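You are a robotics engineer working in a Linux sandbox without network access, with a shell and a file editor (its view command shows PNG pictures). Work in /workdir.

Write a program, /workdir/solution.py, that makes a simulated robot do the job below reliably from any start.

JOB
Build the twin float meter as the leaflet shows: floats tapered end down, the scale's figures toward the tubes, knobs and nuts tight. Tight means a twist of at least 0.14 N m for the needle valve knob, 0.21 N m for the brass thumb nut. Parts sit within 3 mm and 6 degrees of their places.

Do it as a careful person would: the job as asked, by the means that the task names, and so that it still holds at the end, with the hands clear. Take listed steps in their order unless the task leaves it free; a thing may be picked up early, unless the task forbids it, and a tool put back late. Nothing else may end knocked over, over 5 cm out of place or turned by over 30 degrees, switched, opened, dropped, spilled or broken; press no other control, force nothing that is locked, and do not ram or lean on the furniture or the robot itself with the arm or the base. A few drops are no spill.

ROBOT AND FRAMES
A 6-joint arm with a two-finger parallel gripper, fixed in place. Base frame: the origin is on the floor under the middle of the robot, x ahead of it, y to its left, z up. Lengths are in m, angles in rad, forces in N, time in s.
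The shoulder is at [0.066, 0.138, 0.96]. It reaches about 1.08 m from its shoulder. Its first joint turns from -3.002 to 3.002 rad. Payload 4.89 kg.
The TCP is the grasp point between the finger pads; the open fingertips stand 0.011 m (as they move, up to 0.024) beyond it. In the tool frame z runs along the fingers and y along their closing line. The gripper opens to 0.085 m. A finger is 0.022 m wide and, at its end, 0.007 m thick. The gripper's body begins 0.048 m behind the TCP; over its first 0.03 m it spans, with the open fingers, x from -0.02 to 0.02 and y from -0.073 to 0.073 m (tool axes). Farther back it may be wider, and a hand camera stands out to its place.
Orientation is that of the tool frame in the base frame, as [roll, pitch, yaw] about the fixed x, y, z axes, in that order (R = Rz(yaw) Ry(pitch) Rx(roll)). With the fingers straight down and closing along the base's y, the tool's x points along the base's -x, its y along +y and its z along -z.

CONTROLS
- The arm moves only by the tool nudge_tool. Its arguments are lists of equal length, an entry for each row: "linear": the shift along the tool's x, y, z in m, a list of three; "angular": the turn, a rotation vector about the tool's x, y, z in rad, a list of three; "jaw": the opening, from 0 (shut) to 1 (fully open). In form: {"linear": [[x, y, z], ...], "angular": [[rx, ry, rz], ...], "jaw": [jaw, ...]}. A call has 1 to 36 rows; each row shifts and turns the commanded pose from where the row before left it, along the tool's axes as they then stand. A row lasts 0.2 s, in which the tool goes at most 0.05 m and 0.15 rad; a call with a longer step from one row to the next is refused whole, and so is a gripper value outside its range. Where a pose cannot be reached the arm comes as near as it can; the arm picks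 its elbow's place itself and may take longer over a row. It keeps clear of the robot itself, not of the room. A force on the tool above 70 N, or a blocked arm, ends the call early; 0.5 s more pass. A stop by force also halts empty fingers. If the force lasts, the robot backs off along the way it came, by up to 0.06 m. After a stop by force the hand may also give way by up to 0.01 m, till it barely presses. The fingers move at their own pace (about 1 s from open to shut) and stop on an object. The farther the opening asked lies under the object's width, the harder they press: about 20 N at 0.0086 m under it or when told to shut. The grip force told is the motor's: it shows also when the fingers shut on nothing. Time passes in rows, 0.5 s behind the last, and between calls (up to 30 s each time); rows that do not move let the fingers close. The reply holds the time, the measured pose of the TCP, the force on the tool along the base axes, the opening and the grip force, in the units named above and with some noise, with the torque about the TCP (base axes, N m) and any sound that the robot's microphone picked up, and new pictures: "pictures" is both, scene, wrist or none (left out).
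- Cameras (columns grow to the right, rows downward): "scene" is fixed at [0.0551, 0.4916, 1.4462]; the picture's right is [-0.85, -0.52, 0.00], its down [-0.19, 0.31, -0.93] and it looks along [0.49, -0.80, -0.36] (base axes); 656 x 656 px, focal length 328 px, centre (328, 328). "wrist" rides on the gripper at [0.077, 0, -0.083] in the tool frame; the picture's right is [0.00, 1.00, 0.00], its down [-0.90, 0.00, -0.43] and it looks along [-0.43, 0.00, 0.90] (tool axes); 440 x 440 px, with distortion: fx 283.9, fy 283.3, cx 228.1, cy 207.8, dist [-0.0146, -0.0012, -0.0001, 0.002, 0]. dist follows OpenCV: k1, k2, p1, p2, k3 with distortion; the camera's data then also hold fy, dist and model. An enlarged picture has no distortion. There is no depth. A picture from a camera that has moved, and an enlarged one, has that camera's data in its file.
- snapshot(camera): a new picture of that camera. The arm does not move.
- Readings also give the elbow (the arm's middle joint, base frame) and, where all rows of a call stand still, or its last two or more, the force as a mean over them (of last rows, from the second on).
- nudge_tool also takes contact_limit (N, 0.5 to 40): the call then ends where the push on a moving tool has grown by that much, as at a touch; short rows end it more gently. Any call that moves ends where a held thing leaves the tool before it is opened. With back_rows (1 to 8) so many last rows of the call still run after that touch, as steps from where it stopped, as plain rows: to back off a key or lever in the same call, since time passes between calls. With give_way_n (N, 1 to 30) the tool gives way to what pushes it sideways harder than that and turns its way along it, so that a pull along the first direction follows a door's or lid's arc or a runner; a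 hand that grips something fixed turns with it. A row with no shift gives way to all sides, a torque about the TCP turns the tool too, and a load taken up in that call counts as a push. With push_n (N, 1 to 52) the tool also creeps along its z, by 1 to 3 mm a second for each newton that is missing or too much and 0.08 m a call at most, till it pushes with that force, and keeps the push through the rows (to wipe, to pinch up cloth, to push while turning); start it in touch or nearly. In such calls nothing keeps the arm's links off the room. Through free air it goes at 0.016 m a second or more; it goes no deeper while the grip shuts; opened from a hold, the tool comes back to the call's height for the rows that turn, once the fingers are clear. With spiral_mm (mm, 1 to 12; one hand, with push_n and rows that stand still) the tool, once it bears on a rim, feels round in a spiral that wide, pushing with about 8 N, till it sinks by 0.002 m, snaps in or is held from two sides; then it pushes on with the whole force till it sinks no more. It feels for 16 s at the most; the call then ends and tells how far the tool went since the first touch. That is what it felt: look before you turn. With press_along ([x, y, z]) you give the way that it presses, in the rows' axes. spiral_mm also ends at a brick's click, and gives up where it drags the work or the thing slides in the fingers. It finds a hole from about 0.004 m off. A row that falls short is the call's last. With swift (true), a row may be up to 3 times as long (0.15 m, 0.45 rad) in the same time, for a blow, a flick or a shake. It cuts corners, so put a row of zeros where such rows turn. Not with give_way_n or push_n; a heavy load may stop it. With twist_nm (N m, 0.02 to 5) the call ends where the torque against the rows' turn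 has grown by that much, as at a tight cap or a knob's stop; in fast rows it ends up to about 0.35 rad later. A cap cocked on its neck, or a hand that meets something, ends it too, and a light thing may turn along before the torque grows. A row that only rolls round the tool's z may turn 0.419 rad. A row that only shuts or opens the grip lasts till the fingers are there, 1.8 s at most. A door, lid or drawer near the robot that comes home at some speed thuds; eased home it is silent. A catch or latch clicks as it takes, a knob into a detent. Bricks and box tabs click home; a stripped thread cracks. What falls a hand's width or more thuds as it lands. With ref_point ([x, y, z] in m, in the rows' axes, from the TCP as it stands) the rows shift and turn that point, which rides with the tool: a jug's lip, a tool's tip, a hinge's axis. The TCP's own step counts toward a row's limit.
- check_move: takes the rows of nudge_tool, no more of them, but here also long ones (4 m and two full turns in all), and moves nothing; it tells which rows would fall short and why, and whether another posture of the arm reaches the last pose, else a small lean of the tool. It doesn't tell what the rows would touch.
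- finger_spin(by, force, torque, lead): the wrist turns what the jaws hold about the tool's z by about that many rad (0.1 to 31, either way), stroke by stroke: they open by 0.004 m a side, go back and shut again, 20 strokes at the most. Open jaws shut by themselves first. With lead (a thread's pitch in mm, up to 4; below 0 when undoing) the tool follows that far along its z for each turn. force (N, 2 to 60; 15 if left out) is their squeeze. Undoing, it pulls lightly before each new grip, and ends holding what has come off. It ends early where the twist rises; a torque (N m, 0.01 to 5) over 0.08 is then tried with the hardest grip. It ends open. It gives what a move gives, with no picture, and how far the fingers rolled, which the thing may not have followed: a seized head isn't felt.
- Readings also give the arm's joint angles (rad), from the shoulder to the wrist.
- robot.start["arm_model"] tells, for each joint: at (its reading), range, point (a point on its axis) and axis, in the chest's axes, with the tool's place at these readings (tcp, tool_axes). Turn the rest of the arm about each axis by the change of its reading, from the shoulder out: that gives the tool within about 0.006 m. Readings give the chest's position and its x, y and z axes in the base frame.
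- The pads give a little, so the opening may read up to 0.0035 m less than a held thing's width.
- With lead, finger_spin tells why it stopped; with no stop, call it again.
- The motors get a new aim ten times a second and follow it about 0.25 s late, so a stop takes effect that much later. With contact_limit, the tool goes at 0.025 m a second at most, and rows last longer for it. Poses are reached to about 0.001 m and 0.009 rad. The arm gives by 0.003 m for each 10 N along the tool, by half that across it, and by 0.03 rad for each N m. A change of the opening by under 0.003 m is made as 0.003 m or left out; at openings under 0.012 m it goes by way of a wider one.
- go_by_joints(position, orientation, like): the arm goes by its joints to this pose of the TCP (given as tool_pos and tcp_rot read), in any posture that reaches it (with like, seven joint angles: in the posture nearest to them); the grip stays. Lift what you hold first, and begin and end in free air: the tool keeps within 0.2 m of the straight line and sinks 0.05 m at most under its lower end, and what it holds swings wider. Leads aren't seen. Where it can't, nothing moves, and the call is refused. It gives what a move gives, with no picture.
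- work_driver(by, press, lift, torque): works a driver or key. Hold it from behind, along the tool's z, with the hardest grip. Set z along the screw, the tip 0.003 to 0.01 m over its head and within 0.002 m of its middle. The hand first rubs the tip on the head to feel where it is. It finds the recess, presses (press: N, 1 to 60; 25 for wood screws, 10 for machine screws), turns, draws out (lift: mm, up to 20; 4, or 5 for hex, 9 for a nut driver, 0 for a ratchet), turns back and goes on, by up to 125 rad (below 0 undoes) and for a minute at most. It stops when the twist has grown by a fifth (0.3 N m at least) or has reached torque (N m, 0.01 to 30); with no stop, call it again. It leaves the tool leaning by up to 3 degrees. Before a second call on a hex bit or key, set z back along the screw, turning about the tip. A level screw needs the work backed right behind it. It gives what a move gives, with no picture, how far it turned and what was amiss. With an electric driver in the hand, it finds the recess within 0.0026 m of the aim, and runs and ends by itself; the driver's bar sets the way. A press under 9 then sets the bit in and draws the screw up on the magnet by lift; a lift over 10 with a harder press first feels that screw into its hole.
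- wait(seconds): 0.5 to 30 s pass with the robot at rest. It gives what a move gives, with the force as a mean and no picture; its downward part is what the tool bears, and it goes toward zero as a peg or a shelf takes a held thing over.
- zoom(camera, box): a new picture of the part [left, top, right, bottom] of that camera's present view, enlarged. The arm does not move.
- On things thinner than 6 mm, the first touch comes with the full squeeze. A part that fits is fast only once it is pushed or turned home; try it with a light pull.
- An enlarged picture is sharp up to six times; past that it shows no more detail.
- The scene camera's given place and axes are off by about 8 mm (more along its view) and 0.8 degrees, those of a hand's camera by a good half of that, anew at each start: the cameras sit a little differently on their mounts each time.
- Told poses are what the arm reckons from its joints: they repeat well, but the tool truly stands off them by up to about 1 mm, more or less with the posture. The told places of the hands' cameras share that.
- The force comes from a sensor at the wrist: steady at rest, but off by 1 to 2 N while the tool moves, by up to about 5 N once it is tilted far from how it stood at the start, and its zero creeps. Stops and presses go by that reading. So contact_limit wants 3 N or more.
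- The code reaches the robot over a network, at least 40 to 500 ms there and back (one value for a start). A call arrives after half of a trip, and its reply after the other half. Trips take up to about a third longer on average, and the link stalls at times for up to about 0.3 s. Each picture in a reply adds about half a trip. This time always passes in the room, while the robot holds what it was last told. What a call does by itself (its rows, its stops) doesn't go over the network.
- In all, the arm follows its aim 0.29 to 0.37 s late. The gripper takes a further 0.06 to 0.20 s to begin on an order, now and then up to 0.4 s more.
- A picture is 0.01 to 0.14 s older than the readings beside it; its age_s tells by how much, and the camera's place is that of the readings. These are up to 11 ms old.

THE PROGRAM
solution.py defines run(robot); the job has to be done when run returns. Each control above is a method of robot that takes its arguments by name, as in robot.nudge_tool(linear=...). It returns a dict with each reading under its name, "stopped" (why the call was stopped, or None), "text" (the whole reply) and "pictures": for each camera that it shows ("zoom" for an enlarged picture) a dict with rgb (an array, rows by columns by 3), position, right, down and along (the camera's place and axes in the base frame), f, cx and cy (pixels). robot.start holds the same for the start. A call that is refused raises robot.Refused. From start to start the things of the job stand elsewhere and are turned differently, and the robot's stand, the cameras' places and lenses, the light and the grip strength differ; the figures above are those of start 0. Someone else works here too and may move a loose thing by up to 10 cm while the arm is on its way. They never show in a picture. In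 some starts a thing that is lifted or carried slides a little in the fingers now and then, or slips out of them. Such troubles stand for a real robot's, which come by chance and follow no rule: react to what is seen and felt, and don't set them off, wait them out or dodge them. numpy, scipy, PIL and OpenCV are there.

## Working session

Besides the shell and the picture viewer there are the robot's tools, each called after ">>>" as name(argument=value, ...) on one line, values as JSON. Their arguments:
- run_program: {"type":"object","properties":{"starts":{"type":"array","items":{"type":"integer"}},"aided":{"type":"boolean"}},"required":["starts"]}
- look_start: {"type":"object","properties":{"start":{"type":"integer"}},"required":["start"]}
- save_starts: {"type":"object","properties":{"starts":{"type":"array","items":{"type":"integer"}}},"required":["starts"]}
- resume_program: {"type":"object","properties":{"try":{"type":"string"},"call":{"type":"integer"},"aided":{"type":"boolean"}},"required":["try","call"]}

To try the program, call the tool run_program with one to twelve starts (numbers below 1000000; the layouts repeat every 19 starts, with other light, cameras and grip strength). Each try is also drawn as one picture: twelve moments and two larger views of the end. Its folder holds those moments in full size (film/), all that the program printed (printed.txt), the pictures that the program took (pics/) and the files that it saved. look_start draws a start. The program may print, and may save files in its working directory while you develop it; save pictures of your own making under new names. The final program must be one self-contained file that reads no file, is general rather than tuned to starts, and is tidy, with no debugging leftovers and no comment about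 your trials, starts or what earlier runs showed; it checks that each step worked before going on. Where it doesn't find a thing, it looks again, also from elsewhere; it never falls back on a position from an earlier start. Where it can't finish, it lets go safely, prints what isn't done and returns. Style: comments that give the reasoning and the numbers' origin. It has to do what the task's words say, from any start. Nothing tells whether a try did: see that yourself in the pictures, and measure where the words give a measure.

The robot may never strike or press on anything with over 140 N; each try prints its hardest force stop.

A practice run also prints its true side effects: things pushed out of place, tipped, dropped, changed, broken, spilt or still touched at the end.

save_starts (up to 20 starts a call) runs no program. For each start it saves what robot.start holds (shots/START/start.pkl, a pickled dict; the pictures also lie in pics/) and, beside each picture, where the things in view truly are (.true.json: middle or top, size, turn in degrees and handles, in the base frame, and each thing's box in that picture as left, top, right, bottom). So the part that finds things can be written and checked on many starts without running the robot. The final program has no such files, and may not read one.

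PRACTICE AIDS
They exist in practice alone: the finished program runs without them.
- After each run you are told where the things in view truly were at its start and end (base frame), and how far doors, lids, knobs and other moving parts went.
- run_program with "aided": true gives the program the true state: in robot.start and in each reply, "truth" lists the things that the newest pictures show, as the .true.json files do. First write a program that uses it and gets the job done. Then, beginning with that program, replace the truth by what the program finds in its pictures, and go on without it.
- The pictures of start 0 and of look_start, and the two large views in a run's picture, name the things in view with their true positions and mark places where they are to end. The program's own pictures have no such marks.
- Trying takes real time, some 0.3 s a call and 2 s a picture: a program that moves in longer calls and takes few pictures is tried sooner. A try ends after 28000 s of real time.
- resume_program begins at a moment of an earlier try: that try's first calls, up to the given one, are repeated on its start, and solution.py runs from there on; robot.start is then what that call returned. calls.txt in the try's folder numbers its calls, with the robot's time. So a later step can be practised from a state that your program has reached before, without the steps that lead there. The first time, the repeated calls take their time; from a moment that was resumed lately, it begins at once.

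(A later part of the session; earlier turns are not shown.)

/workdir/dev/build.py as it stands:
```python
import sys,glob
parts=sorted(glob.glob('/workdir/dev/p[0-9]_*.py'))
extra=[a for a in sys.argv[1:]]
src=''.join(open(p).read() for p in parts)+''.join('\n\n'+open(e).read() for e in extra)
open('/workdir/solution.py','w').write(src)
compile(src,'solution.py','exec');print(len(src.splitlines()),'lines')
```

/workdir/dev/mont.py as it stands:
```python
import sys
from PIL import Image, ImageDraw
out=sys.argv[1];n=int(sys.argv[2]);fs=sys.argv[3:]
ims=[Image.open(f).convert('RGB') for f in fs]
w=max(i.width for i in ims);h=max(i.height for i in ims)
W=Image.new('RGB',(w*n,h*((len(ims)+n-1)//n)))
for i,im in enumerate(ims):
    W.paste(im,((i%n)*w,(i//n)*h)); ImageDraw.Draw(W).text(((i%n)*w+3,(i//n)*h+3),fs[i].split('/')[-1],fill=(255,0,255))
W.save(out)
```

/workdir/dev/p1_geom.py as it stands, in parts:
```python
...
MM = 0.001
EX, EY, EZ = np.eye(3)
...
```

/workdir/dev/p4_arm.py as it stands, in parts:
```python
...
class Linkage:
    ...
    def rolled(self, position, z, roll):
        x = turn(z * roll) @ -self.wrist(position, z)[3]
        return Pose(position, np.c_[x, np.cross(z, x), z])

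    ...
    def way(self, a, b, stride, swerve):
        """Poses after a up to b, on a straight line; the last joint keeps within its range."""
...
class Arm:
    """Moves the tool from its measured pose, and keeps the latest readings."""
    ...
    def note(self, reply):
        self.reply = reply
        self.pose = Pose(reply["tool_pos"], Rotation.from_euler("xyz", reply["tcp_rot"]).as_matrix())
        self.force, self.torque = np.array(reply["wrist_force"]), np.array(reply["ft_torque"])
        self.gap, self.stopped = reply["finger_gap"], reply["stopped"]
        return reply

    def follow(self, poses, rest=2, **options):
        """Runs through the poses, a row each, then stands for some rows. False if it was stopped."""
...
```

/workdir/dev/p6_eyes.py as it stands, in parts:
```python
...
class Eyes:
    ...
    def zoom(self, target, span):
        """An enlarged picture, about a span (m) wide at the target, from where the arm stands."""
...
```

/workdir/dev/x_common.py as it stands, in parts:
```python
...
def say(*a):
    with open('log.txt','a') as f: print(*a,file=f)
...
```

```bash
cd /workdir/runs && cut -c1-160 011_start13/log.txt | grep -v '^away\|^lift\|^down\|^open\|^ease' | awk '/=====/{n=0} /^stroke/{n++} !(n>3 && n<28 && (/^stroke/ || /^   \(/))' | sed 's/stopped in row/row/; s/: the force on the tool changed by as much a//; s/roll [-0-9.]* //' | head -190
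```

```text
calib 0.30936956996995846 19
===== needle valve knob
01 pre [-0.45, 0.66, -0.0] 0.04 lean 0 h 20.4 dx 0.0
MOVED? {'name': 'needle valve knob', 'centre': [0.189, -0.653, 0.755], 'size': [0.026, 0.026, 0.03], 'yaw': -19.0, 'tilt': 180, 'foot_top_z': [0.74, 0.77]}
{'name': 'needle valve knob', 'centre': [0.189, -0.653, 0.755], 'size': [0.026, 0.026, 0.03], 'yaw': -19.0, 'tilt': 180, 'foot_top_z': [0.74, 0.77]}
01 pre [-0.47, 0.55, -0.0] 0.18 lean 0 h 20.4 dx 0.0
shut 5.9 29.1 [0.  0.3 1.9] 0
01_lift inhand [1.41, -0.41, 0.59] [-0.11  2.28 -0.02] 0.52 y -0.48 gap 5.9
01_hover inhand [1.57, -0.38, 0.63] [-0.43  2.61 -0.  ] 0.54 y -0.45 gap 5.9
   base [-0.11, 0.06, -0.0] 0.09 0.6
above  [-0.36, -0.15, 5.67] F [0.4 0.  0.3] T [0.   0.05 0.  ] gap 5.9 28.8 t 66.9 []
touch row 4 [-0.36, -0.05, 1.77] F [ 0.6 -0.3  0.9] T [-0.01  0.05 -0.01] gap 5.9 29.3 t 68.3
   ([32.91, -43.99, 64.0], 'foot', [49.0, 79.0], 'yaw', 45.0, 'tilt', 179, {})
first  [0.44, 0.35, 1.87] F [0.2 0.  0.5] T [-0.02  0.02 -0.01] gap 5.9 29.2 t 70.4 []
stroke  [0.44, 0.25, 1.87] F [ 0.3 -0.8 -0.1] T [ 0.09  0.04 -0.02] gap 5.9 28.7 t 81.5 []
   ([32.2, -43.28, 64.0], 'foot', [49.0, 79.0], 'yaw', -74.0, 'tilt', 180, {})
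stroke  [0.24, 0.25, 1.97] F [ 0.4 -0.8 -0.3] T [ 0.1   0.05 -0.02] gap 5.6 28.9 t 93.2 []
   ([32.91, -43.99, 64.0], 'foot', [49.0, 79.0], 'yaw', -178.0, 'tilt', 179, {})
stroke  [0.14, 0.35, 1.97] F [ 0.  -0.2  0.1] T [ 0.03 -0.03  0.  ] gap 5.9 29.1 t 104.5 []
   ([32.91, -43.99, 64.0], 'foot', [49.0, 79.0], 'yaw', 79.0, 'tilt', 179, {})
stroke  [0.44, 0.45, 1.97] F [ 0.3  0.  -0.3] T [ 0.01  0.03 -0.01] gap 5.9 29.2 t 397.6 []
   ([32.2, -43.28, 64.0], 'foot', [49.0, 79.0], 'yaw', 26.0, 'tilt', 180, {})
stroke  [0.24, 0.55, 2.07] F [ 0.6  0.  -0.2] T [-0.01  0.08  0.01] gap 5.9 29.1 t 409.3 []
   ([32.91, -43.99, 64.0], 'foot', [49.0, 79.0], 'yaw', -77.0, 'tilt', 179, {})
stroke  [0.14, 0.45, 2.17] F [0.8 0.1 0.4] T [-0.02  0.12  0.  ] gap 5.9 29.6 t 420.8 []
   ([32.91, -43.99, 64.0], 'foot', [49.0, 80.0], 'yaw', 179.0, 'tilt', 179, {})
stroke  [0.04, 0.35, 2.27] F [ 0.2 -0.2  0.3] T [0.01 0.02 0.  ] gap 5.9 29.4 t 432.4 []
   ([32.91, -42.57, 64.0], 'foot', [49.0, 79.0], 'yaw', 76.0, 'tilt', 179, {})
stroke  [0.04, 0.25, 1.97] F [ 0.3 -0.3  0.2] T [0.05 0.04 0.  ] gap 5.6 29.9 t 444.7 []
   ([32.91, -43.99, 64.0], 'foot', [49.0, 79.0], 'yaw', -28.0, 'tilt', 180, {})
  END ([32.91, -43.99, 64.0], 'foot', [49.0, 79.0], 'yaw', -28.0, 'tilt', 180, {})
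===== wide tube bush
02 pre [-0.5, -1.12, 0.0] 0.79 lean -10 h 11.7 dx 4.0
shut 32.7 30.5 [0.9 0.5 0.3] 0
02_lift inhand [0.26, -1.59, -0.27] [ 0.15  0.41 -0.03] 0.78 y -0.91 gap 32.7
02_hover inhand [0.29, -1.78, -0.12] [ 0.52  0.45 -0.09] 0.72 y -1.09 gap 32.7
   base [0.31, -0.34, -0.0] 0.02 0.8
above  [0.79, 0.07, 13.67] F [0.8 0.2 0.4] T [-0.03  0.13  0.  ] gap 32.7 31.0 t 484.5 []
touch row 8 [-0.51, 0.17, -0.13] F [1.2 0.3 1.2] T [-0.06  0.1  -0.01] gap 32.7 31.2 t 486.7 
   ([-22.74, 7.87, 41.0], 'foot', [32.0, 50.0], 'yaw', 175.0, 'tilt', 0, {})
push  [-0.51, 0.17, -0.13] F [0.6 0.8 5. ] T [-0.01  0.15  0.  ] gap 32.7 31.2 t 489.1 []
push  [-0.51, 0.17, -0.13] F [0.  1.5 8.9] T [0.06 0.16 0.  ] gap 32.7 31.0 t 491.1 []
push  [-0.51, 0.17, -0.13] F [-0.7  2.6 12.9] T [ 0.04  0.19 -0.01] gap 32.7 30.6 t 493.1 []
   ([-22.74, 7.87, 41.0], 'foot', [32.0, 50.0], 'yaw', 175.0, 'tilt', 0, {})
  END ([-22.74, 7.87, 41.0], 'foot', [32.0, 50.0], 'yaw', 175.0, 'tilt', 0, {})
===== narrow tube bush
03 pre [0.13, -0.86, -0.0] 0.85 lean -10 h 11.7 dx 4.0
shut 26.7 30.8 [0.7 0.1 1.2] 0
03_lift inhand [0.14, -1.04, -0.19] [ 0.22  0.51 -0.04] 0.77 y -0.96 gap 26.7
03_hover inhand [0.03, -1.03, -0.32] [-0.09 -0.1   0.01] 0.8 y -0.96 gap 26.7
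   base [0.52, 1.31, -0.0] -0.13 0.71
above  [-0.35, 0.28, 12.52] F [-0.2 -0.2  0.4] T [ 0.02 -0.05  0.  ] gap 26.7 30.9 t 542.5 []
touch row 7 [0.55, 0.38, 0.42] F [ 0.  -0.7  1.1] T [ 0.07 -0.03 -0.02] gap 26.7 30.7 t 544.5 []
   ([21.1, 7.68, 41.0], 'foot', [32.0, 50.0], 'yaw', -164.0, 'tilt', 0, {})
push  [0.55, 0.38, 0.42] F [-0.8  0.1  5.2] T [ 0.09 -0.03 -0.01] gap 26.7 30.8 t 546.9 []
push  [0.65, 0.28, 0.32] F [-1.5  0.7  9.4] T [ 0.15 -0.01  0.01] gap 26.7 30.7 t 548.9 []
push  [0.75, 0.28, 0.32] F [-2.4  1.6 13.5] T [0.16 0.02 0.  ] gap 26.7 30.4 t 550.9 []
   ([21.1, 7.68, 41.0], 'foot', [32.0, 50.0], 'yaw', -164.0, 'tilt', 0, {})
  END ([21.1, 7.68, 41.0], 'foot', [32.0, 50.0], 'yaw', -164.0, 'tilt', 0, {})
===== wide sight tube
04 pre [-0.5, -1.24, 0.0] 0.6 lean 0 h 79.0 dx 0.0
shut 25.7 31.0 [0.8 0.2 0.7] 0
04_lift inhand [-0.14, 0.25, -0.37] [-0.9   0.04  0.  ] 0.74 y 0.45 gap 25.7
04_hover inhand [-0.72, -0.35, -0.83] [-0.49 -0.62  0.  ] 0.3 y -0.14 gap 25.7
   base [-0.36, 0.54, -0.0] -0.02 0.7
above  [0.45, 0.57, 13.33] F [0.3 0.  0.5] T [0.   0.04 0.  ] gap 25.7 31.0 t 603.1 []
touch row 8 [-0.05, 0.27, 0.43] F [0.5 0.1 1.3] T [-0.03  0.07  0.  ] gap 25.7 31.0 t 605.5 []
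   ([-22.74, 7.87, 90.0], 'foot', [40.0, 140.0], 'yaw', -105.0, 'tilt', 0, {})
push  [0.15, 0.17, 0.33] F [0.2 0.4 5.1] T [0.03 0.11 0.  ] gap 25.7 30.0 t 607.8 []
push  [0.35, -0.03, 0.33] F [-0.3  0.7  9.1] T [0.08 0.11 0.  ] gap 25.7 30.6 t 609.8 []
push  [0.55, -0.13, 0.43] F [-0.6  1.4 13.1] T [0.1  0.19 0.  ] gap 25.7 31.0 t 611.9 []
   ([-22.74, 7.87, 90.0], 'foot', [40.0, 140.0], 'yaw', -105.0, 'tilt', 0, {})
  END ([-22.74, 7.87, 90.0], 'foot', [40.0, 140.0], 'yaw', -106.0, 'tilt', 0, {})
===== narrow sight tube
05 pre [-0.12, -1.1, -0.0] 0.45 lean 0 h 76.0 dx 0.0
shut 19.5 30.7 [0.3 0.3 0.8] 0
05_lift inhand [0.07, -0.95, -0.45] [-0.38 -0.11 -0.  ] 0.53 y -0.53 gap 19.5
05_hover inhand [-0.12, -0.6, -0.47] [-0.49 -0.34 -0.  ] 0.6 y -0.18 gap 19.5
   base [-0.23, 0.81, 0.0] -0.02 0.76
above  [-0.21, 0.45, 12.96] F [ 0.3  0.  -0.1] T [0.   0.03 0.01] gap 19.5 30.9 t 658.3 []
touch row 7 [0.39, 0.15, 0.56] F [ 0.4 -0.1  1.1] T [-0.01  0.02  0.01] gap 19.5 30.8 t 660.3 
   ([21.1, 7.68, 90.0], 'foot', [40.0, 140.0], 'yaw', 126.0, 'tilt', 0, {})
push  [0.39, 0.15, 0.46] F [-0.3  0.1  4.6] T [0.08 0.02 0.  ] gap 19.5 31.0 t 662.7 []
push  [0.39, -0.05, 0.46] F [-0.5  0.7  8.7] T [0.1  0.07 0.01] gap 19.5 30.8 t 664.7 []
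push  [0.59, -0.25, 0.46] F [-1.   1.  12.8] T [0.15 0.08 0.  ] gap 19.5 30.8 t 666.7 []
   ([21.1, 7.68, 90.0], 'foot', [40.0, 140.0], 'yaw', 126.0, 'tilt', 0, {})
  END ([21.1, 7.68, 90.0], 'foot', [40.0, 140.0], 'yaw', 126.0, 'tilt', 0, {})
===== wide float
06 pre [-0.33, -0.56, 0.0] 0.6 lean 0 h 15.0 dx 0.0
shut 18.2 30.6 [0.4 0.2 0.9] 0
06_lift inhand [1.42, -0.66, -0.97] [-0.22  2.57 -0.  ] 0.54 y -0.85 gap 18.2
06_hover inhand [1.51, -0.71, -1.04] [0.51 2.81 0.  ] 0.57 y -0.9 gap 18.2
   base [-0.39, 0.41, 0.0] -0.03 0.7
above  [-0.79, -0.17, 13.04] F [1.  0.2 0.8] T [-0.04  0.12 -0.01] gap 18.2 30.5 t 712.1 []
touch  [0.21, -0.17, 0.04] F [ 0.2 -0.2  1.2] T [0.03 0.01 0.01] gap 18.2 30.4 t 714.3 []
   ([-21.32, 9.27, 142.0], 'foot', [131.0, 154.0], 'yaw', -96.0, 'tilt', 0, {})
  END ([-23.44, 8.58, 51.0], 'foot', [40.0, 63.0], 'yaw', -110.0, 'tilt', 0, {})
===== narrow float
07 pre [-0.67, -1.1, -0.0] 0.68 lean 0 h 15.0 dx 0.0
shut 12.5 31.3 [ 0.3 -0.4  0.4] 0
07_lift inhand [0.35, -0.52, 0.15] [-0.4   0.76  0.  ] 0.74 y -0.66 gap 12.5
07_hover inhand [0.01, -0.5, -0.21] [-0.33  0.95 -0.  ] 0.7 y -0.64 gap 12.5
   base [-0.4, 0.6, 0.0] -0.01 0.72
above  [-0.34, 0.91, 12.8] F [ 0.  -0.1  0.3] T [ 0.01 -0.01 -0.01] gap 12.5 30.9 t 756.8 []
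touch  [0.16, -0.19, 0.1] F [0.2 0.  1.2] T [0.   0.02 0.01] gap 12.5 30.9 t 759.1 []
   ([21.81, 8.39, 143.0], 'foot', [132.0, 155.0], 'yaw', 105.0, 'tilt', 0, {})
  END ([21.81, 6.97, 51.0], 'foot', [40.0, 63.0], 'yaw', 64.0, 'tilt', 0, {})
===== wide float stop
08 pre [0.01, -0.32, 0.0] 0.78 lean 0 h 13.5 dx 4.0
shut 28.4 30.6 [0.3 0.  0.6] 0
08_lift inhand [-0.95, -1.31, -0.19] [-0.2   0.71 -0.  ] 0.88 y -0.86 gap 28.4
08_hover inhand [-1.4, -2.4, -0.21] [ 4.5  -2.29 -0.  ] 0.55 y -1.95 gap 28.4
   base [-0.37, 0.67, 0.0] -0.02 0.79
above  [0.74, -0.07, 12.88] F [ 0.1 -0.2  0.3] T [ 0.03 -0.01 -0.01] gap 28.4 31.3 t 804.0 []
touch row 7 [0.24, 0.03, 0.68] F [0.5 0.  0.6] T [0.03 0.07 0.  ] gap 28.4 30.6 t 806.1 []
   ([-22.73, 9.28, 142.0], 'foot', [132.0, 152.0], 'yaw', 19.0, 'tilt', 1, {})
push  [0.04, 0.23, 0.48] F [0.  0.5 4.6] T [0.07 0.14 0.  ] gap 28.4 30.8 t 808.4 []
push  [-0.36, 0.13, 0.18] F [-0.7  1.   8.3] T [0.15 0.18 0.01] gap 28.4 31.1 t 810.4 []
push  [-0.36, 0.03, 0.18] F [-2.   1.7 13.2] T [ 0.2   0.17 -0.01] gap 28.4 31.1 t 812.5 []
   ([-23.44, 8.58, 142.0], 'foot', [132.0, 152.0], 'yaw', 19.0, 'tilt', 0, {})
  END ([-22.74, 7.87, 142.0], 'foot', [132.0, 152.0], 'yaw', 19.0, 'tilt', 0, {})
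===== narrow float stop
09 pre [0.47, -0.16, 0.0] 0.77 lean 0 h 12.0 dx 4.0
shut 22.8 30.7 [ 0.1 -0.5  0.5] 0
09_lift inhand [0.19, -1.04, -0.06] [-0.03  0.34 -0.  ] 0.9 y -0.62 gap 22.8
09_hover inhand [-0.09, -1.09, -0.32] [-0.12  0.    0.  ] 0.9 y -0.67 gap 22.8
   base [-0.37, 0.62, 0.0] -0.01 0.74
above  [0.12, 0.2, 13.41] F [ 0.2 -0.3  0.8] T [0.04 0.01 0.  ] gap 22.8 31.2 t 863.5 []
touch row 8 [0.32, -0.1, 0.31] F [ 0.4 -0.4  1.2] T [ 0.06  0.03 -0.01] gap 22.8 31.1 t 865.8 
   ([21.81, 8.39, 142.0], 'foot', [132.0, 152.0], 'yaw', -15.0, 'tilt', 0, {})
push  [0.42, -0.1, 0.31] F [ 0.2 -0.1  4.9] T [ 0.08  0.05 -0.01] gap 22.8 31.0 t 868.1 []
push  [0.52, -0.3, 0.31] F [-0.5  0.1  8.9] T [ 0.15  0.04 -0.01] gap 22.8 30.7 t 870.1 []
push  [0.72, -0.6, 0.31] F [-0.5  0.5 13. ] T [ 0.17  0.1  -0.01] gap 22.8 30.4 t 872.2 []
   ([21.11, 9.1, 142.0], 'foot', [132.0, 152.0], 'yaw', -15.0, 'tilt', 0, {})
  END ([21.81, 8.39, 142.0], 'foot', [132.0, 152.0], 'yaw', -15.0, 'tilt', 0, {})
===== scale plate
10 pre [-1.15, -0.31, -0.0] 0.37 lean 10 h 80.0 dx 0.0
shut 79.9 30.8 [0.2 0.  0.9] 0
10_lift inhand [-1.53, -0.98, 0.47] [-0.11 -0.68  0.08] 0.58 y -1.29 gap 79.9
10_hover inhand [-2.18, -0.1, -0.1] [-0.43 -1.35 -0.3 ] 0.47 y -0.4 gap 79.9
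   base [-0.3, -0.18, -0.0] -0.03 0.74
above  [-0.35, -0.56, 12.88] F [ 0.2 -0.3  0. ] T [ 0.01  0.   -0.02] gap 79.9 31.1 t 913.7 []
touch row 4 [0.35, -0.66, 7.58] F [ 0.1 -0.3  1.4] T [ 0.02 -0.01 -0.02] gap 79.9 30.5 t 915.
   ([-0.0, 33.23, 92.0], 'foot', [40.0, 144.0], 'yaw', -135.0, 'tilt', 2, {})
push  [0.35, -0.86, 7.38] F [-0.4 -0.4  5.1] T [ 0.15 -0.08 -0.01] gap 79.9 30.3 t 917.6 []
push  [0.35, -0.66, 7.28] F [-0.4 -1.1  9.1] T [ 0.1  -0.06 -0.03] gap 79.9 30.9 t 919.6 []
push  [0.55, -0.66, 7.18] F [-0.5 -0.8 12.8] T [ 0.15 -0.02 -0.01] gap 79.9 31.0 t 921.7 []
   ([-0.71, 33.94, 92.0], 'foot', [40.0, 144.0], 'yaw', -135.0, 'tilt', 2, {})
  END ([-0.54, 74.95, 27.0], 'foot', [0.0, 53.0], 'yaw', -130.0, 'tilt', 116, {})
===== splash guard
11 pre [-0.88, -0.97, -0.0] 0.58 lean -10 h 80.0 dx 0.0
shut 79.9 30.1 [0.6 0.6 0.7] 0
11_lift inhand [-0.34, -0.08, 1.4] [0.11 0.94 0.14] 0.56 y -0.73 gap 79.9
11_hover inhand [-0.61, -0.58, 0.58] [0.43 0.06 0.53] 0.65 y -1.22 gap 79.9
   base [-0.34, 0.16, -0.0] 0.03 0.8
above  [0.62, -0.46, 12.93] F [0.5 0.6 0. ] T [-0.06  0.05 -0.02] gap 79.9 30.4 t 962.6 []
touch row 4 [0.42, 0.64, 7.73] F [ 1.5 -0.1  1.3] T [ 0.03  0.17 -0.03] gap 79.9 30.3 t 964.1 
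   ([-0.93, -18.39, 92.0], 'foot', [40.0, 144.0], 'yaw', -134.0, 'tilt', 0, {})
push  [0.42, 0.54, 7.63] F [0.8 0.3 4.6] T [ 0.07  0.14 -0.04] gap 79.9 30.0 t 966.5 []
push  [0.32, 0.34, 7.53] F [0.2 0.8 8.5] T [ 0.15  0.14 -0.06] gap 79.9 30.8 t 968.5 []
push  [0.22, 0.14, 7.33] F [-0.5  0.9 12.6] T [ 0.3   0.12 -0.08] gap 79.9 30.4 t 970.6 []
   ([-0.93, -18.39, 92.0], 'foot', [39.0, 144.0], 'yaw', -134.0, 'tilt', 1, {})
  END ([-0.93, -18.39, 76.0], 'foot', [24.0, 128.0], 'yaw', -135.0, 'tilt', 0, {})
===== head block
12 pre [-0.33, -0.8, -0.0] 0.72 lean 0 h 7.5 dx 0.0
shut 34.0 30.9 [0.4 0.1 0.7] 0
12_lift inhand [-0.57, -0.9, 0.46] [-0.28 -0.05 -0.79] 0.9 y -0.46 gap 34.0
12_hover inhand [-0.21, -0.78, -0.02] [-1.98 -0.35 -0.75] 0.88 y -0.34 gap 34.0
   base [-0.21, 0.55, -0.0] 0.05 0.77
above  [0.17, -0.42, 35.14] F [ 0.3 -0.1 -0.8] T [ 0.01  0.04 -0.01] gap 34.0 30.8 t 1013.9 []
touch row 15: the force on the tool changed by as much  [0.47, 0.18, 0.24] F [0.  0.2 0.9] T [-0.03 -0.01 -0.01] gap 34.0 30.6 t 1017.4 []
   ([-0.81, 8.48, 160.0], 'foot', [152.0, 169.0], 'yaw', 45.0, 'tilt', 2, {})
push  [0.47, 0.18, 0.14] F [-0.4  0.8  4.3] T [-0.07 -0.04 -0.02] gap 34.0 30.8 t 1019.8 []
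push  [0.47, 0.18, 0.04] F [-1.   1.5  8.3] T [-0.08 -0.04 -0.01] gap 34.0 31.2 t 1021.8 []
push  [0.47, 0.28, -0.06] F [-1.4  2.2 11.9] T [-0.11  0.   -0.01] gap 34.0 30.7 t 1023.9 []
   ([-0.81, 8.48, 160.0], 'foot', [151.0, 169.0], 'yaw', 45.0, 'tilt', 1, {})
  END ([-0.11, 7.77, 160.0], 'foot', [152.0, 168.0], 'yaw', 45.0, 'tilt', 0, {})
===== brass thumb nut
14 pre [-0.49, -0.97, -0.0] 0.87 lean 0 h 8.8 dx -4.0
shut 27.7 31.4 [ 0.3 -0.1  0.3] 0
14_lift inhand [0.41, -0.29, 0.37] [ 0.12  0.13 -0.  ] 0.93 y -0.67 gap 27.7
14_hover inhand [0.29, -0.3, -0.32] [ 0.01 -0.17  0.  ] 0.88 y -0.68 gap 27.7
   base [-0.27, -0.23, -0.0] 0.02 0.71
above  [0.09, -0.73, 19.8] F [ 0.5  0.4 -0.5] T [-0.04  0.06 -0.03] gap 27.7 31.0 t 1065.4 []
touch row 6 [0.19, 0.37, 7.9] F [ 0.7 -0.4  1.1] T [ 0.02  0.04 -0.04] gap 27.1 31.1 t 1067.3 
   ([53.63, 7.55, 183.0], 'foot', [175.0, 190.0], 'yaw', 17.0, 'tilt', 0, {})
first  [4.09, 0.87, 7.8] F [12.1 -0.7 -1.1] T [ 0.02 -0.14  0.05] gap 27.1 30.4 t 1071.3 []
stroke  [2.89, -0.73, 8.0] F [ 9.3 -3.  -0.7] T [ 0.   -0.18  0.01] gap 28.1 30.9 t 1077.6 []
   ([52.92, 6.84, 182.0], 'foot', [175.0, 190.0], 'yaw', 172.0, 'tilt', 0, {})
stroke  [3.09, 0.17, 8.1] F [ 9.5 -2.7  0.2] T [ 0.02 -0.04  0.02] gap 27.1 30.8 t 1084.6 []
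```

```bash
cd /workdir/runs/011_start13 && python3 ../../dev/mont.py /workdir/pics/b.png 3 final*.jpg && python3 -c "
import cv2;im=cv2.imread('/workdir/pics/b.png');cv2.imwrite('/workdir/pics/b.png',cv2.resize(im,None,fx=1800/im.shape[1],fy=1800/im.shape[1],interpolation=cv2.INTER_AREA))"
```

```text
(no output)
```

View /workdir/pics/b.png

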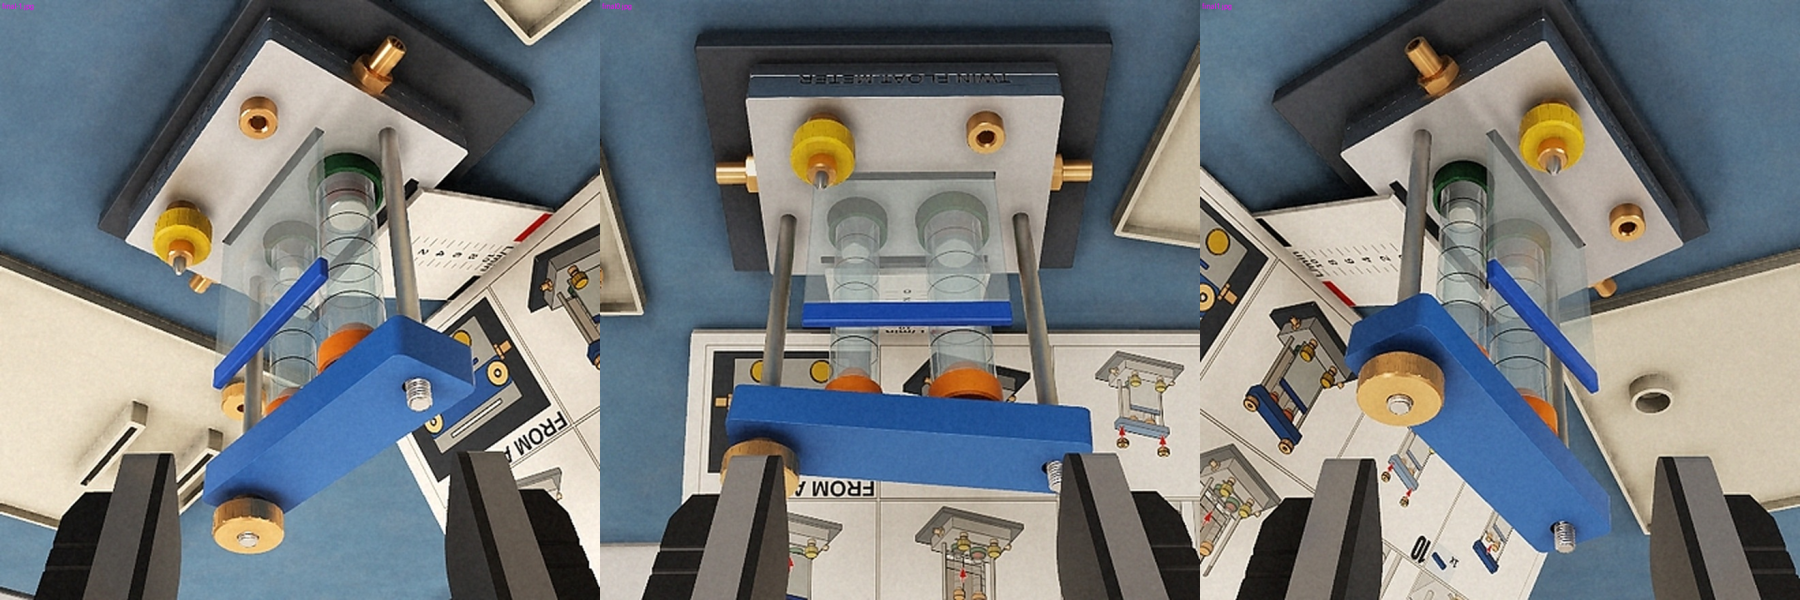

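```bash
cd /workdir/runs/011_start13 && sed -n '/brass thumb nut/,$p' log.txt | cut -c1-150 | sed -n '12,50p'; ls pics | grep png | head -14; cd pics; python3 ../../../dev/mont.py /workdir/pics/a.png 4 $(ls *zoom.png | sed -n '3p;8p;9p;10p') ../../009_start16/pics/032_zoom.png $(ls ../../010_start16/pics/*zoom.png | sed -n '9p;10p') $(ls ../../011_start16/pics/*zoom.png | sed -n '9p'); grep -h "inhand\|calib" ../../0{09,10,11}_start16/log.txt
```

```text
first  [4.09, 0.87, 7.8] F [12.1 -0.7 -1.1] T [ 0.02 -0.14  0.05] roll 1.242 gap 27.1 30.4 t 1071.3 []
stroke  [2.89, -0.73, 8.0] F [ 9.3 -3.  -0.7] T [ 0.   -0.18  0.01] roll 1.237 gap 28.1 30.9 t 1077.6 []
   ([52.92, 6.84, 182.0], 'foot', [175.0, 190.0], 'yaw', 172.0, 'tilt', 0, {})
stroke  [3.09, 0.17, 8.1] F [ 9.5 -2.7  0.2] T [ 0.02 -0.04  0.02] roll 1.239 gap 27.1 30.8 t 1084.6 []
   ([52.92, 6.84, 182.0], 'foot', [174.0, 189.0], 'yaw', 40.0, 'tilt', 0, {})
stroke  [2.89, -0.83, 6.2] F [ 9.9 -3.5 -0.1] T [-0.03 -0.25  0.01] roll 1.235 gap 28.1 30.9 t 1094.3 []
   ([53.63, 7.55, 181.0], 'foot', [174.0, 189.0], 'yaw', -97.0, 'tilt', 0, {})
stroke  [3.39, -0.13, 6.3] F [10.  -3.1 -0.3] T [-0.01 -0.15  0.02] roll 1.24 gap 27.1 31.0 t 1101.2 []
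   ([53.63, 7.55, 181.0], 'foot', [173.0, 188.0], 'yaw', 130.0, 'tilt', 0, {})
stroke  [2.89, -0.63, 4.9] F [ 9.8 -3.4  0.3] T [ 0.06 -0.05  0.02] roll 1.235 gap 28.1 31.3 t 1110.8 []
   ([52.92, 6.84, 180.0], 'foot', [173.0, 188.0], 'yaw', -7.0, 'tilt', 0, {})
stroke  [3.19, -0.03, 4.8] F [ 9.9 -2.8 -0.2] T [ 0.02 -0.06  0.02] roll 1.236 gap 27.1 30.6 t 1117.2 []
   ([52.92, 6.84, 180.0], 'foot', [172.0, 187.0], 'yaw', -139.0, 'tilt', 0, {})
stroke  [2.29, -1.23, 4.3] F [ 7.8 -4.7 -0.4] T [-0.12 -0.1   0.02] roll 1.239 gap 28.1 31.2 t 1126.6 []
   ([52.92, 6.84, 179.0], 'foot', [172.0, 187.0], 'yaw', 83.0, 'tilt', 0, {})
stroke  [2.79, 0.17, 4.3] F [10.1 -2.3 -0.5] T [-0.03 -0.08  0.02] roll 1.24 gap 27.1 30.5 t 1133.6 []
   ([53.62, 6.13, 179.0], 'foot', [171.0, 187.0], 'yaw', -50.0, 'tilt', 0, {})
stroke  [2.09, -0.93, 3.5] F [ 7.4 -5.6  0.1] T [-0.08 -0.19  0.01] roll 1.241 gap 28.1 30.4 t 1143.3 []
   ([53.62, 6.13, 178.0], 'foot', [171.0, 186.0], 'yaw', 172.0, 'tilt', 0, {})
stroke  [2.79, 0.37, 3.2] F [10.  -2.9  0.5] T [ 0.02 -0.05  0.02] roll 1.242 gap 27.1 31.2 t 1149.9 []
   ([53.62, 6.13, 178.0], 'foot', [170.0, 186.0], 'yaw', 40.0, 'tilt', 0, {})
stroke  [2.09, -1.13, 2.1] F [ 7.2 -5.3 -0.1] T [ 0.   -0.12  0.  ] roll 1.236 gap 28.1 30.2 t 1159.6 []
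   ([53.62, 6.13, 178.0], 'foot', [170.0, 185.0], 'yaw', -98.0, 'tilt', 0, {})
stroke  [3.19, -0.23, 1.9] F [ 9.4 -3.6  0.3] T [-0.03 -0.12  0.04] roll 1.237 gap 27.1 31.0 t 1166.4 []
   ([53.62, 6.13, 177.0], 'foot', [169.0, 185.0], 'yaw', 130.0, 'tilt', 0, {})
stroke  [1.89, -1.03, 1.6] F [ 7.5 -5.8  0.5] T [-0.09 -0.09  0.02] roll 1.239 gap 28.1 31.0 t 1176.0 []
   ([53.62, 6.13, 177.0], 'foot', [169.0, 184.0], 'yaw', -7.0, 'tilt', 0, {})
stroke  [2.49, -0.43, 1.2] F [ 9.6 -3.   0.3] T [ 0.03 -0.07  0.04] roll 1.24 gap 27.1 30.7 t 1182.8 []
   ([53.62, 6.13, 176.0], 'foot', [169.0, 184.0], 'yaw', -139.0, 'tilt', 0, {})
stroke  [2.19, -0.63, 1.2] F [ 7.6 -4.8 -0.2] T [-0.07 -0.01  0.03] roll 1.236 gap 28.1 30.5 t 1189.3 []
   ([53.62, 6.13, 176.0], 'foot', [168.0, 183.0], 'yaw', 83.0, 'tilt', 0, {})
stroke  [2.69, -0.13, 0.9] F [ 9.2 -2.5 -0.3] T [-0.08 -0.08  0.03] roll 1.237 gap 27.1 31.1 t 1195.9 []
   ([53.62, 6.13, 175.0], 'foot', [168.0, 183.0], 'yaw', -50.0, 'tilt', 0, {})
stroke  [2.19, -1.23, 0.0] F [ 8.2 -3.6  0.2] T [-0.07 -0.06  0.03] roll 1.237 gap 28.1 30.5 t 1205.1 []
   ([53.62, 6.13, 175.0], 'foot', [167.0, 182.0], 'yaw', 173.0, 'tilt', 0, {})
stroke  [2.59, -0.73, 0.4] F [ 9.1 -2.5  0. ] T [-0.11 -0.24  0.12] roll 1.233 gap 27.1 30.9 t 1212.1 []
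   ([54.33, 6.84, 174.0], 'foot', [167.0, 182.0], 'yaw', 43.0, 'tilt', 0, {})
open  [2.79, -0.83, 0.4] F [-0.2  0.8  0.3] T [-0.13 -0.04 -0.01] roll 1.233 gap 39.3 0.1 t 1214.2 []
away  [-0.11, -0.43, 39.9] F [ 0.4  0.2 -0.4] T [-0.04  0.05 -0.02] roll 1.24 gap 39.3 0.1 t 1216.1 []
000_scene.png
000_wrist.png
002_zoom.png
005_zoom.png
007_zoom.png
010_zoom.png
012_zoom.png
015_zoom.png
017_zoom.png
020_zoom.png
022_zoom.png
025_zoom.png
035_zoom.png
038_zoom.png
calib 0.2983987093428671 19
knob_lift inhand [0.37, 0.82, 0.63] [1.15 0.8  0.  ] 0.86 y -0.26 gap 26.0
knob_hover inhand [0.4, 0.82, 0.32] [ 0.96  0.52 -0.  ] 0.78 y -0.26 gap 26.0
calib 0.25621144316223454 19
knob_lift inhand [0.09, 0.29, 0.24] [-0.69  0.74  0.  ] 0.85 y 0.61 gap 26.0
knob_hover inhand [0.16, 0.11, 0.27] [-0.73  0.72 -0.  ] 0.8 y 0.43 gap 26.0
calib 0.2346783116907927 19
00_lift inhand [0.24, 0.4, 0.43] [ 0.3   0.72 -0.  ] 0.84 y 0.2 gap 26.0
00_hover inhand [0.52, 0.25, 0.67] [ 0.49  0.76 -0.  ] 0.85 y 0.05 gap 26.0
```

View /workdir/pics/a.png

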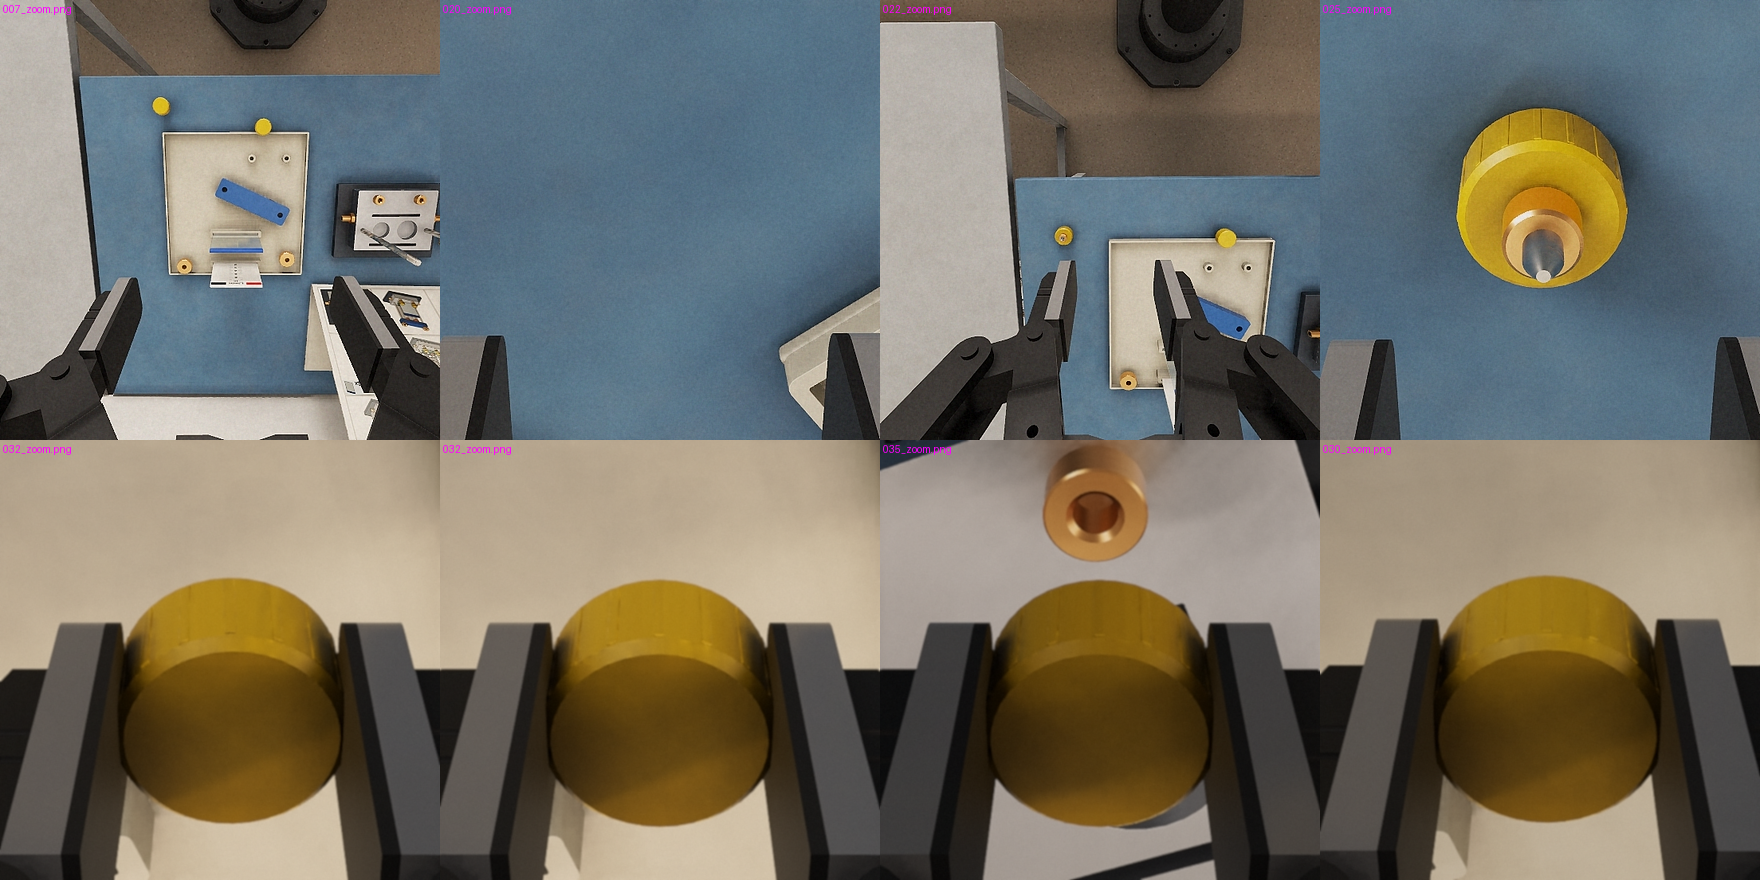

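```bash
cd /workdir
cat > dev/x2.py <<'E'
def run(robot):
    arm=Arm(robot);L=arm.linkage
    g=L.rolled(np.array([0.58,-0.40,1.1]),-EZ,0.3)
    arm.follow(L.way(arm.pose,g,0.04,0.14))
    c=[arm.pose.p.copy()];R=arm.pose.R;rng=np.random.default_rng(0)
    def go(rows,rest=1,ang=None,**k):
        ang=ang or [[0,0,0]]*len(rows)
        arm.note(robot.nudge_tool(linear=[(np.array(r)*MM@R).tolist() for r in rows]+[[0,0,0]]*rest,angular=ang+[[0,0,0]]*rest,jaw=[1]*(len(rows)+rest),**k))
        c[0]=c[0]+np.sum(rows,0)*MM
        return (arm.pose.p-c[0])/MM
    def trial(name,f,n=6):
        out=[]
        for i in range(n):
            d=rng.uniform(-8,8,3);d[2]=0
            d+=(g.p-c[0])/MM
            out.append(f(d))
        out=np.array(out);say(name,'mean',out.mean(0).round(2),'sd',out.std(0).round(2),out.round(1).tolist())
    Z=lambda z:[0,0,z];O=Z(0)
    trial('plain',lambda d:go([d]))
    for s in(1.2,1.6,2.2,3,5):
        trial(f'up{s}',lambda d:go([d+Z(s),O,Z(-s)]))
    trial('slow1',lambda d:go([d+Z(6),O]+[Z(-1)]*6))
    trial('slow.5',lambda d:go([d+Z(4),O]+[Z(-.5)]*8))
    trial('slow2.4',lambda d:go([d+Z(7.2),O]+[Z(-2.4)]*3))
    trial('slow1c',lambda d:(go([d+Z(6)]),go([Z(-1)]*6,contact_limit=5))[1])
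    trial('slow3c',lambda d:(go([d+Z(9)]),go([Z(-3)]*3,contact_limit=5))[1])
    trial('roll',lambda d:go([d,O,O,O],ang=[O,O,Z(.02),Z(-.02)]))
    trial('rest0',lambda d:go([d+Z(6),O]+[Z(-1)]*6,rest=0))
    say(arm.reply['clock'])
    for k in range(3):
        p=robot.zoom(camera='wrist',box=[100,100,300,300])['pictures']['zoom'];say({k:v for k,v in p.items() if k!='rgb'},arm.reply['tcp_rot'])
E
python3 dev/build.py dev/x_common.py dev/x2.py
```

```text
1156 lines
```

>>> run_program(starts=[16], aided=true)

```text
start 16: the program ran to its end; ended at 159 s after 94 calls; force stops 0; side effects: none; picture: runs/012_start16/film.png
truly, at the start (base frame, m): wide tube bush middle [0.638, -0.103, 0.753], turned -120.0 degrees; wide sight tube middle [0.571, -0.145, 0.794], turned -88.0 degrees; wide float middle [0.741, 0.012, 0.751], turned 3.0 degrees; wide float stop middle [0.677, -0.244, 0.754], turned -41.0 degrees; narrow tube bush middle [0.672, -0.166, 0.753], turned 105.0 degrees; narrow sight tube middle [0.74, -0.255, 0.794], turned -134.0 degrees; narrow float middle [0.837, -0.159, 0.755], turned -10.0 degrees; narrow float stop middle [0.684, -0.3, 0.754], turned 96.0 degrees; scale plate middle [0.407, -0.637, 0.796], turned -138.0 degrees; splash guard middle [0.37, -0.595, 0.796], turned -138.0 degrees; head block middle [0.281, -0.557, 0.752], turned 26.0 degrees; needle valve knob middle [0.392, -0.492, 0.759], turned -68.0 degrees; needle valve knob middle [0.278, -0.373, 0.755], turned 174.0 degrees; brass thumb nut middle [0.255, -0.484, 0.751], turned 19.0 degrees; float meter base middle [0.562, -0.371, 0.832], turned -135.0 degrees
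truly, at the end (base frame, m): wide tube bush middle [0.638, -0.103, 0.753], turned -120.0 degrees; wide sight tube middle [0.571, -0.145, 0.794], turned -88.0 degrees; wide float middle [0.741, 0.012, 0.751], turned 3.0 degrees; wide float stop middle [0.677, -0.244, 0.754], turned -41.0 degrees; narrow tube bush middle [0.672, -0.166, 0.753], turned 105.0 degrees; narrow sight tube middle [0.74, -0.255, 0.794], turned -134.0 degrees; narrow float stop middle [0.684, -0.3, 0.754], turned 96.0 degrees; scale plate middle [0.407, -0.637, 0.796], turned -138.0 degrees; splash guard middle [0.37, -0.595, 0.796], turned -138.0 degrees; head block middle [0.281, -0.557, 0.752], turned 26.0 degrees; needle valve knob middle [0.392, -0.492, 0.759], turned -68.0 degrees; brass thumb nut middle [0.299, -0.659, 0.751], turned 153.0 degrees; needle valve knob middle [0.278, -0.373, 0.755], turned 174.0 degrees; brass thumb nut middle [0.255, -0.484, 0.751], turned 19.0 degrees; float meter base middle [0.562, -0.371, 0.832], turned -135.0 degrees; float meter leaflet middle [0.732, -0.557, 0.873], turned -136.0 degrees
```

```bash
cd /workdir/runs && cat 012*/log.txt
```

```text
plain mean [-0.44 -0.05 -0.2 ] sd [0.26 0.24 0.21] [[-0.5, -0.2, 0.0], [-0.7, -0.3, -0.4], [-0.7, 0.1, 0.0], [-0.1, 0.2, -0.3], [-0.6, -0.3, 0.0], [-0.1, 0.2, -0.5]]
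up1.2 mean [-0.21 -0.19 -0.18] sd [0.29 0.25 0.17] [[-0.2, -0.3, -0.2], [0.1, -0.1, -0.5], [-0.1, 0.1, -0.2], [0.1, -0.5, -0.2], [-0.5, 0.2, 0.0], [-0.6, -0.5, 0.0]]
up1.6 mean [-0.07 -0.19 -0.17] sd [0.19 0.16 0.23] [[0.1, -0.2, 0.1], [-0.3, -0.4, 0.1], [0.1, -0.3, -0.5], [-0.0, -0.1, -0.4], [0.1, -0.1, -0.1], [-0.3, 0.1, -0.2]]
up2.2 mean [-0.09 -0.35  0.05] sd [0.2  0.26 0.19] [[0.2, -0.7, 0.2], [-0.0, -0.3, 0.0], [0.0, -0.7, -0.1], [-0.4, -0.2, -0.1], [-0.3, -0.3, -0.1], [-0.1, 0.0, 0.4]]
up3 mean [ 0.16  0.03 -0.2 ] sd [0.12 0.21 0.15] [[0.3, -0.1, -0.2], [0.1, 0.1, -0.1], [0.1, 0.3, 0.0], [0.1, 0.0, -0.2], [0.4, -0.4, -0.2], [-0.0, 0.2, -0.5]]
up5 mean [-0.12  0.27 -0.2 ] sd [0.21 0.24 0.24] [[-0.2, 0.0, -0.5], [0.3, 0.7, 0.0], [-0.4, 0.0, -0.4], [-0.3, 0.1, 0.2], [-0.1, 0.3, -0.3], [-0.0, 0.4, -0.2]]
slow1 mean [-0.05  0.23 -0.18] sd [0.16 0.22 0.27] [[-0.1, 0.2, 0.2], [0.0, 0.6, -0.5], [-0.1, 0.3, 0.0], [0.0, -0.1, -0.5], [0.2, 0.0, -0.3], [-0.3, 0.4, 0.0]]
slow.5 mean [0.18 0.38 0.1 ] sd [0.22 0.25 0.29] [[0.2, 0.9, 0.2], [0.4, 0.2, -0.4], [0.0, 0.2, -0.1], [0.3, 0.3, 0.1], [-0.2, 0.5, 0.3], [0.4, 0.1, 0.5]]
slow2.4 mean [0.5  0.43 0.02] sd [0.13 0.11 0.24] [[0.6, 0.4, 0.2], [0.2, 0.5, -0.2], [0.6, 0.3, 0.3], [0.5, 0.3, 0.1], [0.5, 0.5, -0.4], [0.5, 0.6, 0.1]]
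slow1c mean [ 0.55  0.72 -0.12] sd [0.22 0.17 0.3 ] [[0.1, 0.7, 0.0], [0.7, 0.5, -0.4], [0.6, 0.9, -0.5], [0.6, 0.5, 0.0], [0.7, 0.8, 0.4], [0.7, 0.9, -0.2]]
slow3c mean [ 0.65  0.87 -0.2 ] sd [0.32 0.25 0.33] [[0.6, 1.1, 0.3], [0.2, 1.1, -0.5], [0.7, 0.6, -0.5], [0.4, 1.1, 0.2], [1.2, 0.5, -0.4], [0.8, 0.8, -0.3]]
roll mean [ 0.65  0.83 -0.28] sd [0.1  0.23 0.2 ] [[0.7, 0.6, -0.2], [0.6, 0.8, -0.3], [0.5, 1.2, -0.2], [0.6, 0.7, -0.2], [0.8, 1.1, -0.1], [0.7, 0.6, -0.7]]
rest0 mean [ 0.92  0.84 -0.1 ] sd [0.24 0.28 0.37] [[0.6, 0.6, -0.5], [0.5, 1.1, -0.6], [1.1, 0.8, -0.1], [1.0, 0.5, 0.4], [1.1, 1.3, -0.1], [1.1, 0.8, 0.3]]
158.6
{'position': array([ 0.5498, -0.3295,  1.1838]), 'right': array([0.9174, 0.3979, 0.0045]), 'down': array([ 0.3579, -0.8301,  0.4276]), 'along': array([ 0.1739, -0.3907, -0.904 ]), 'f': 619.2, 'cx': 282.3, 'cy': 237.1, 'age_s': 0.093} [3.138, -0.004, 1.981]
{'position': array([ 0.5498, -0.3295,  1.1839]), 'right': array([0.9174, 0.398 , 0.0045]), 'down': array([ 0.358 , -0.8301,  0.4276]), 'along': array([ 0.1739, -0.3908, -0.9039]), 'f': 619.2, 'cx': 282.3, 'cy': 237.1, 'age_s': 0.12} [3.138, -0.004, 1.981]
{'position': array([ 0.5498, -0.3295,  1.1839]), 'right': array([0.9174, 0.3979, 0.0045]), 'down': array([ 0.3579, -0.8301,  0.4277]), 'along': array([ 0.1739, -0.3908, -0.9039]), 'f': 619.2, 'cx': 282.3, 'cy': 237.1, 'age_s': 0.114} [3.138, -0.004, 1.981]
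```

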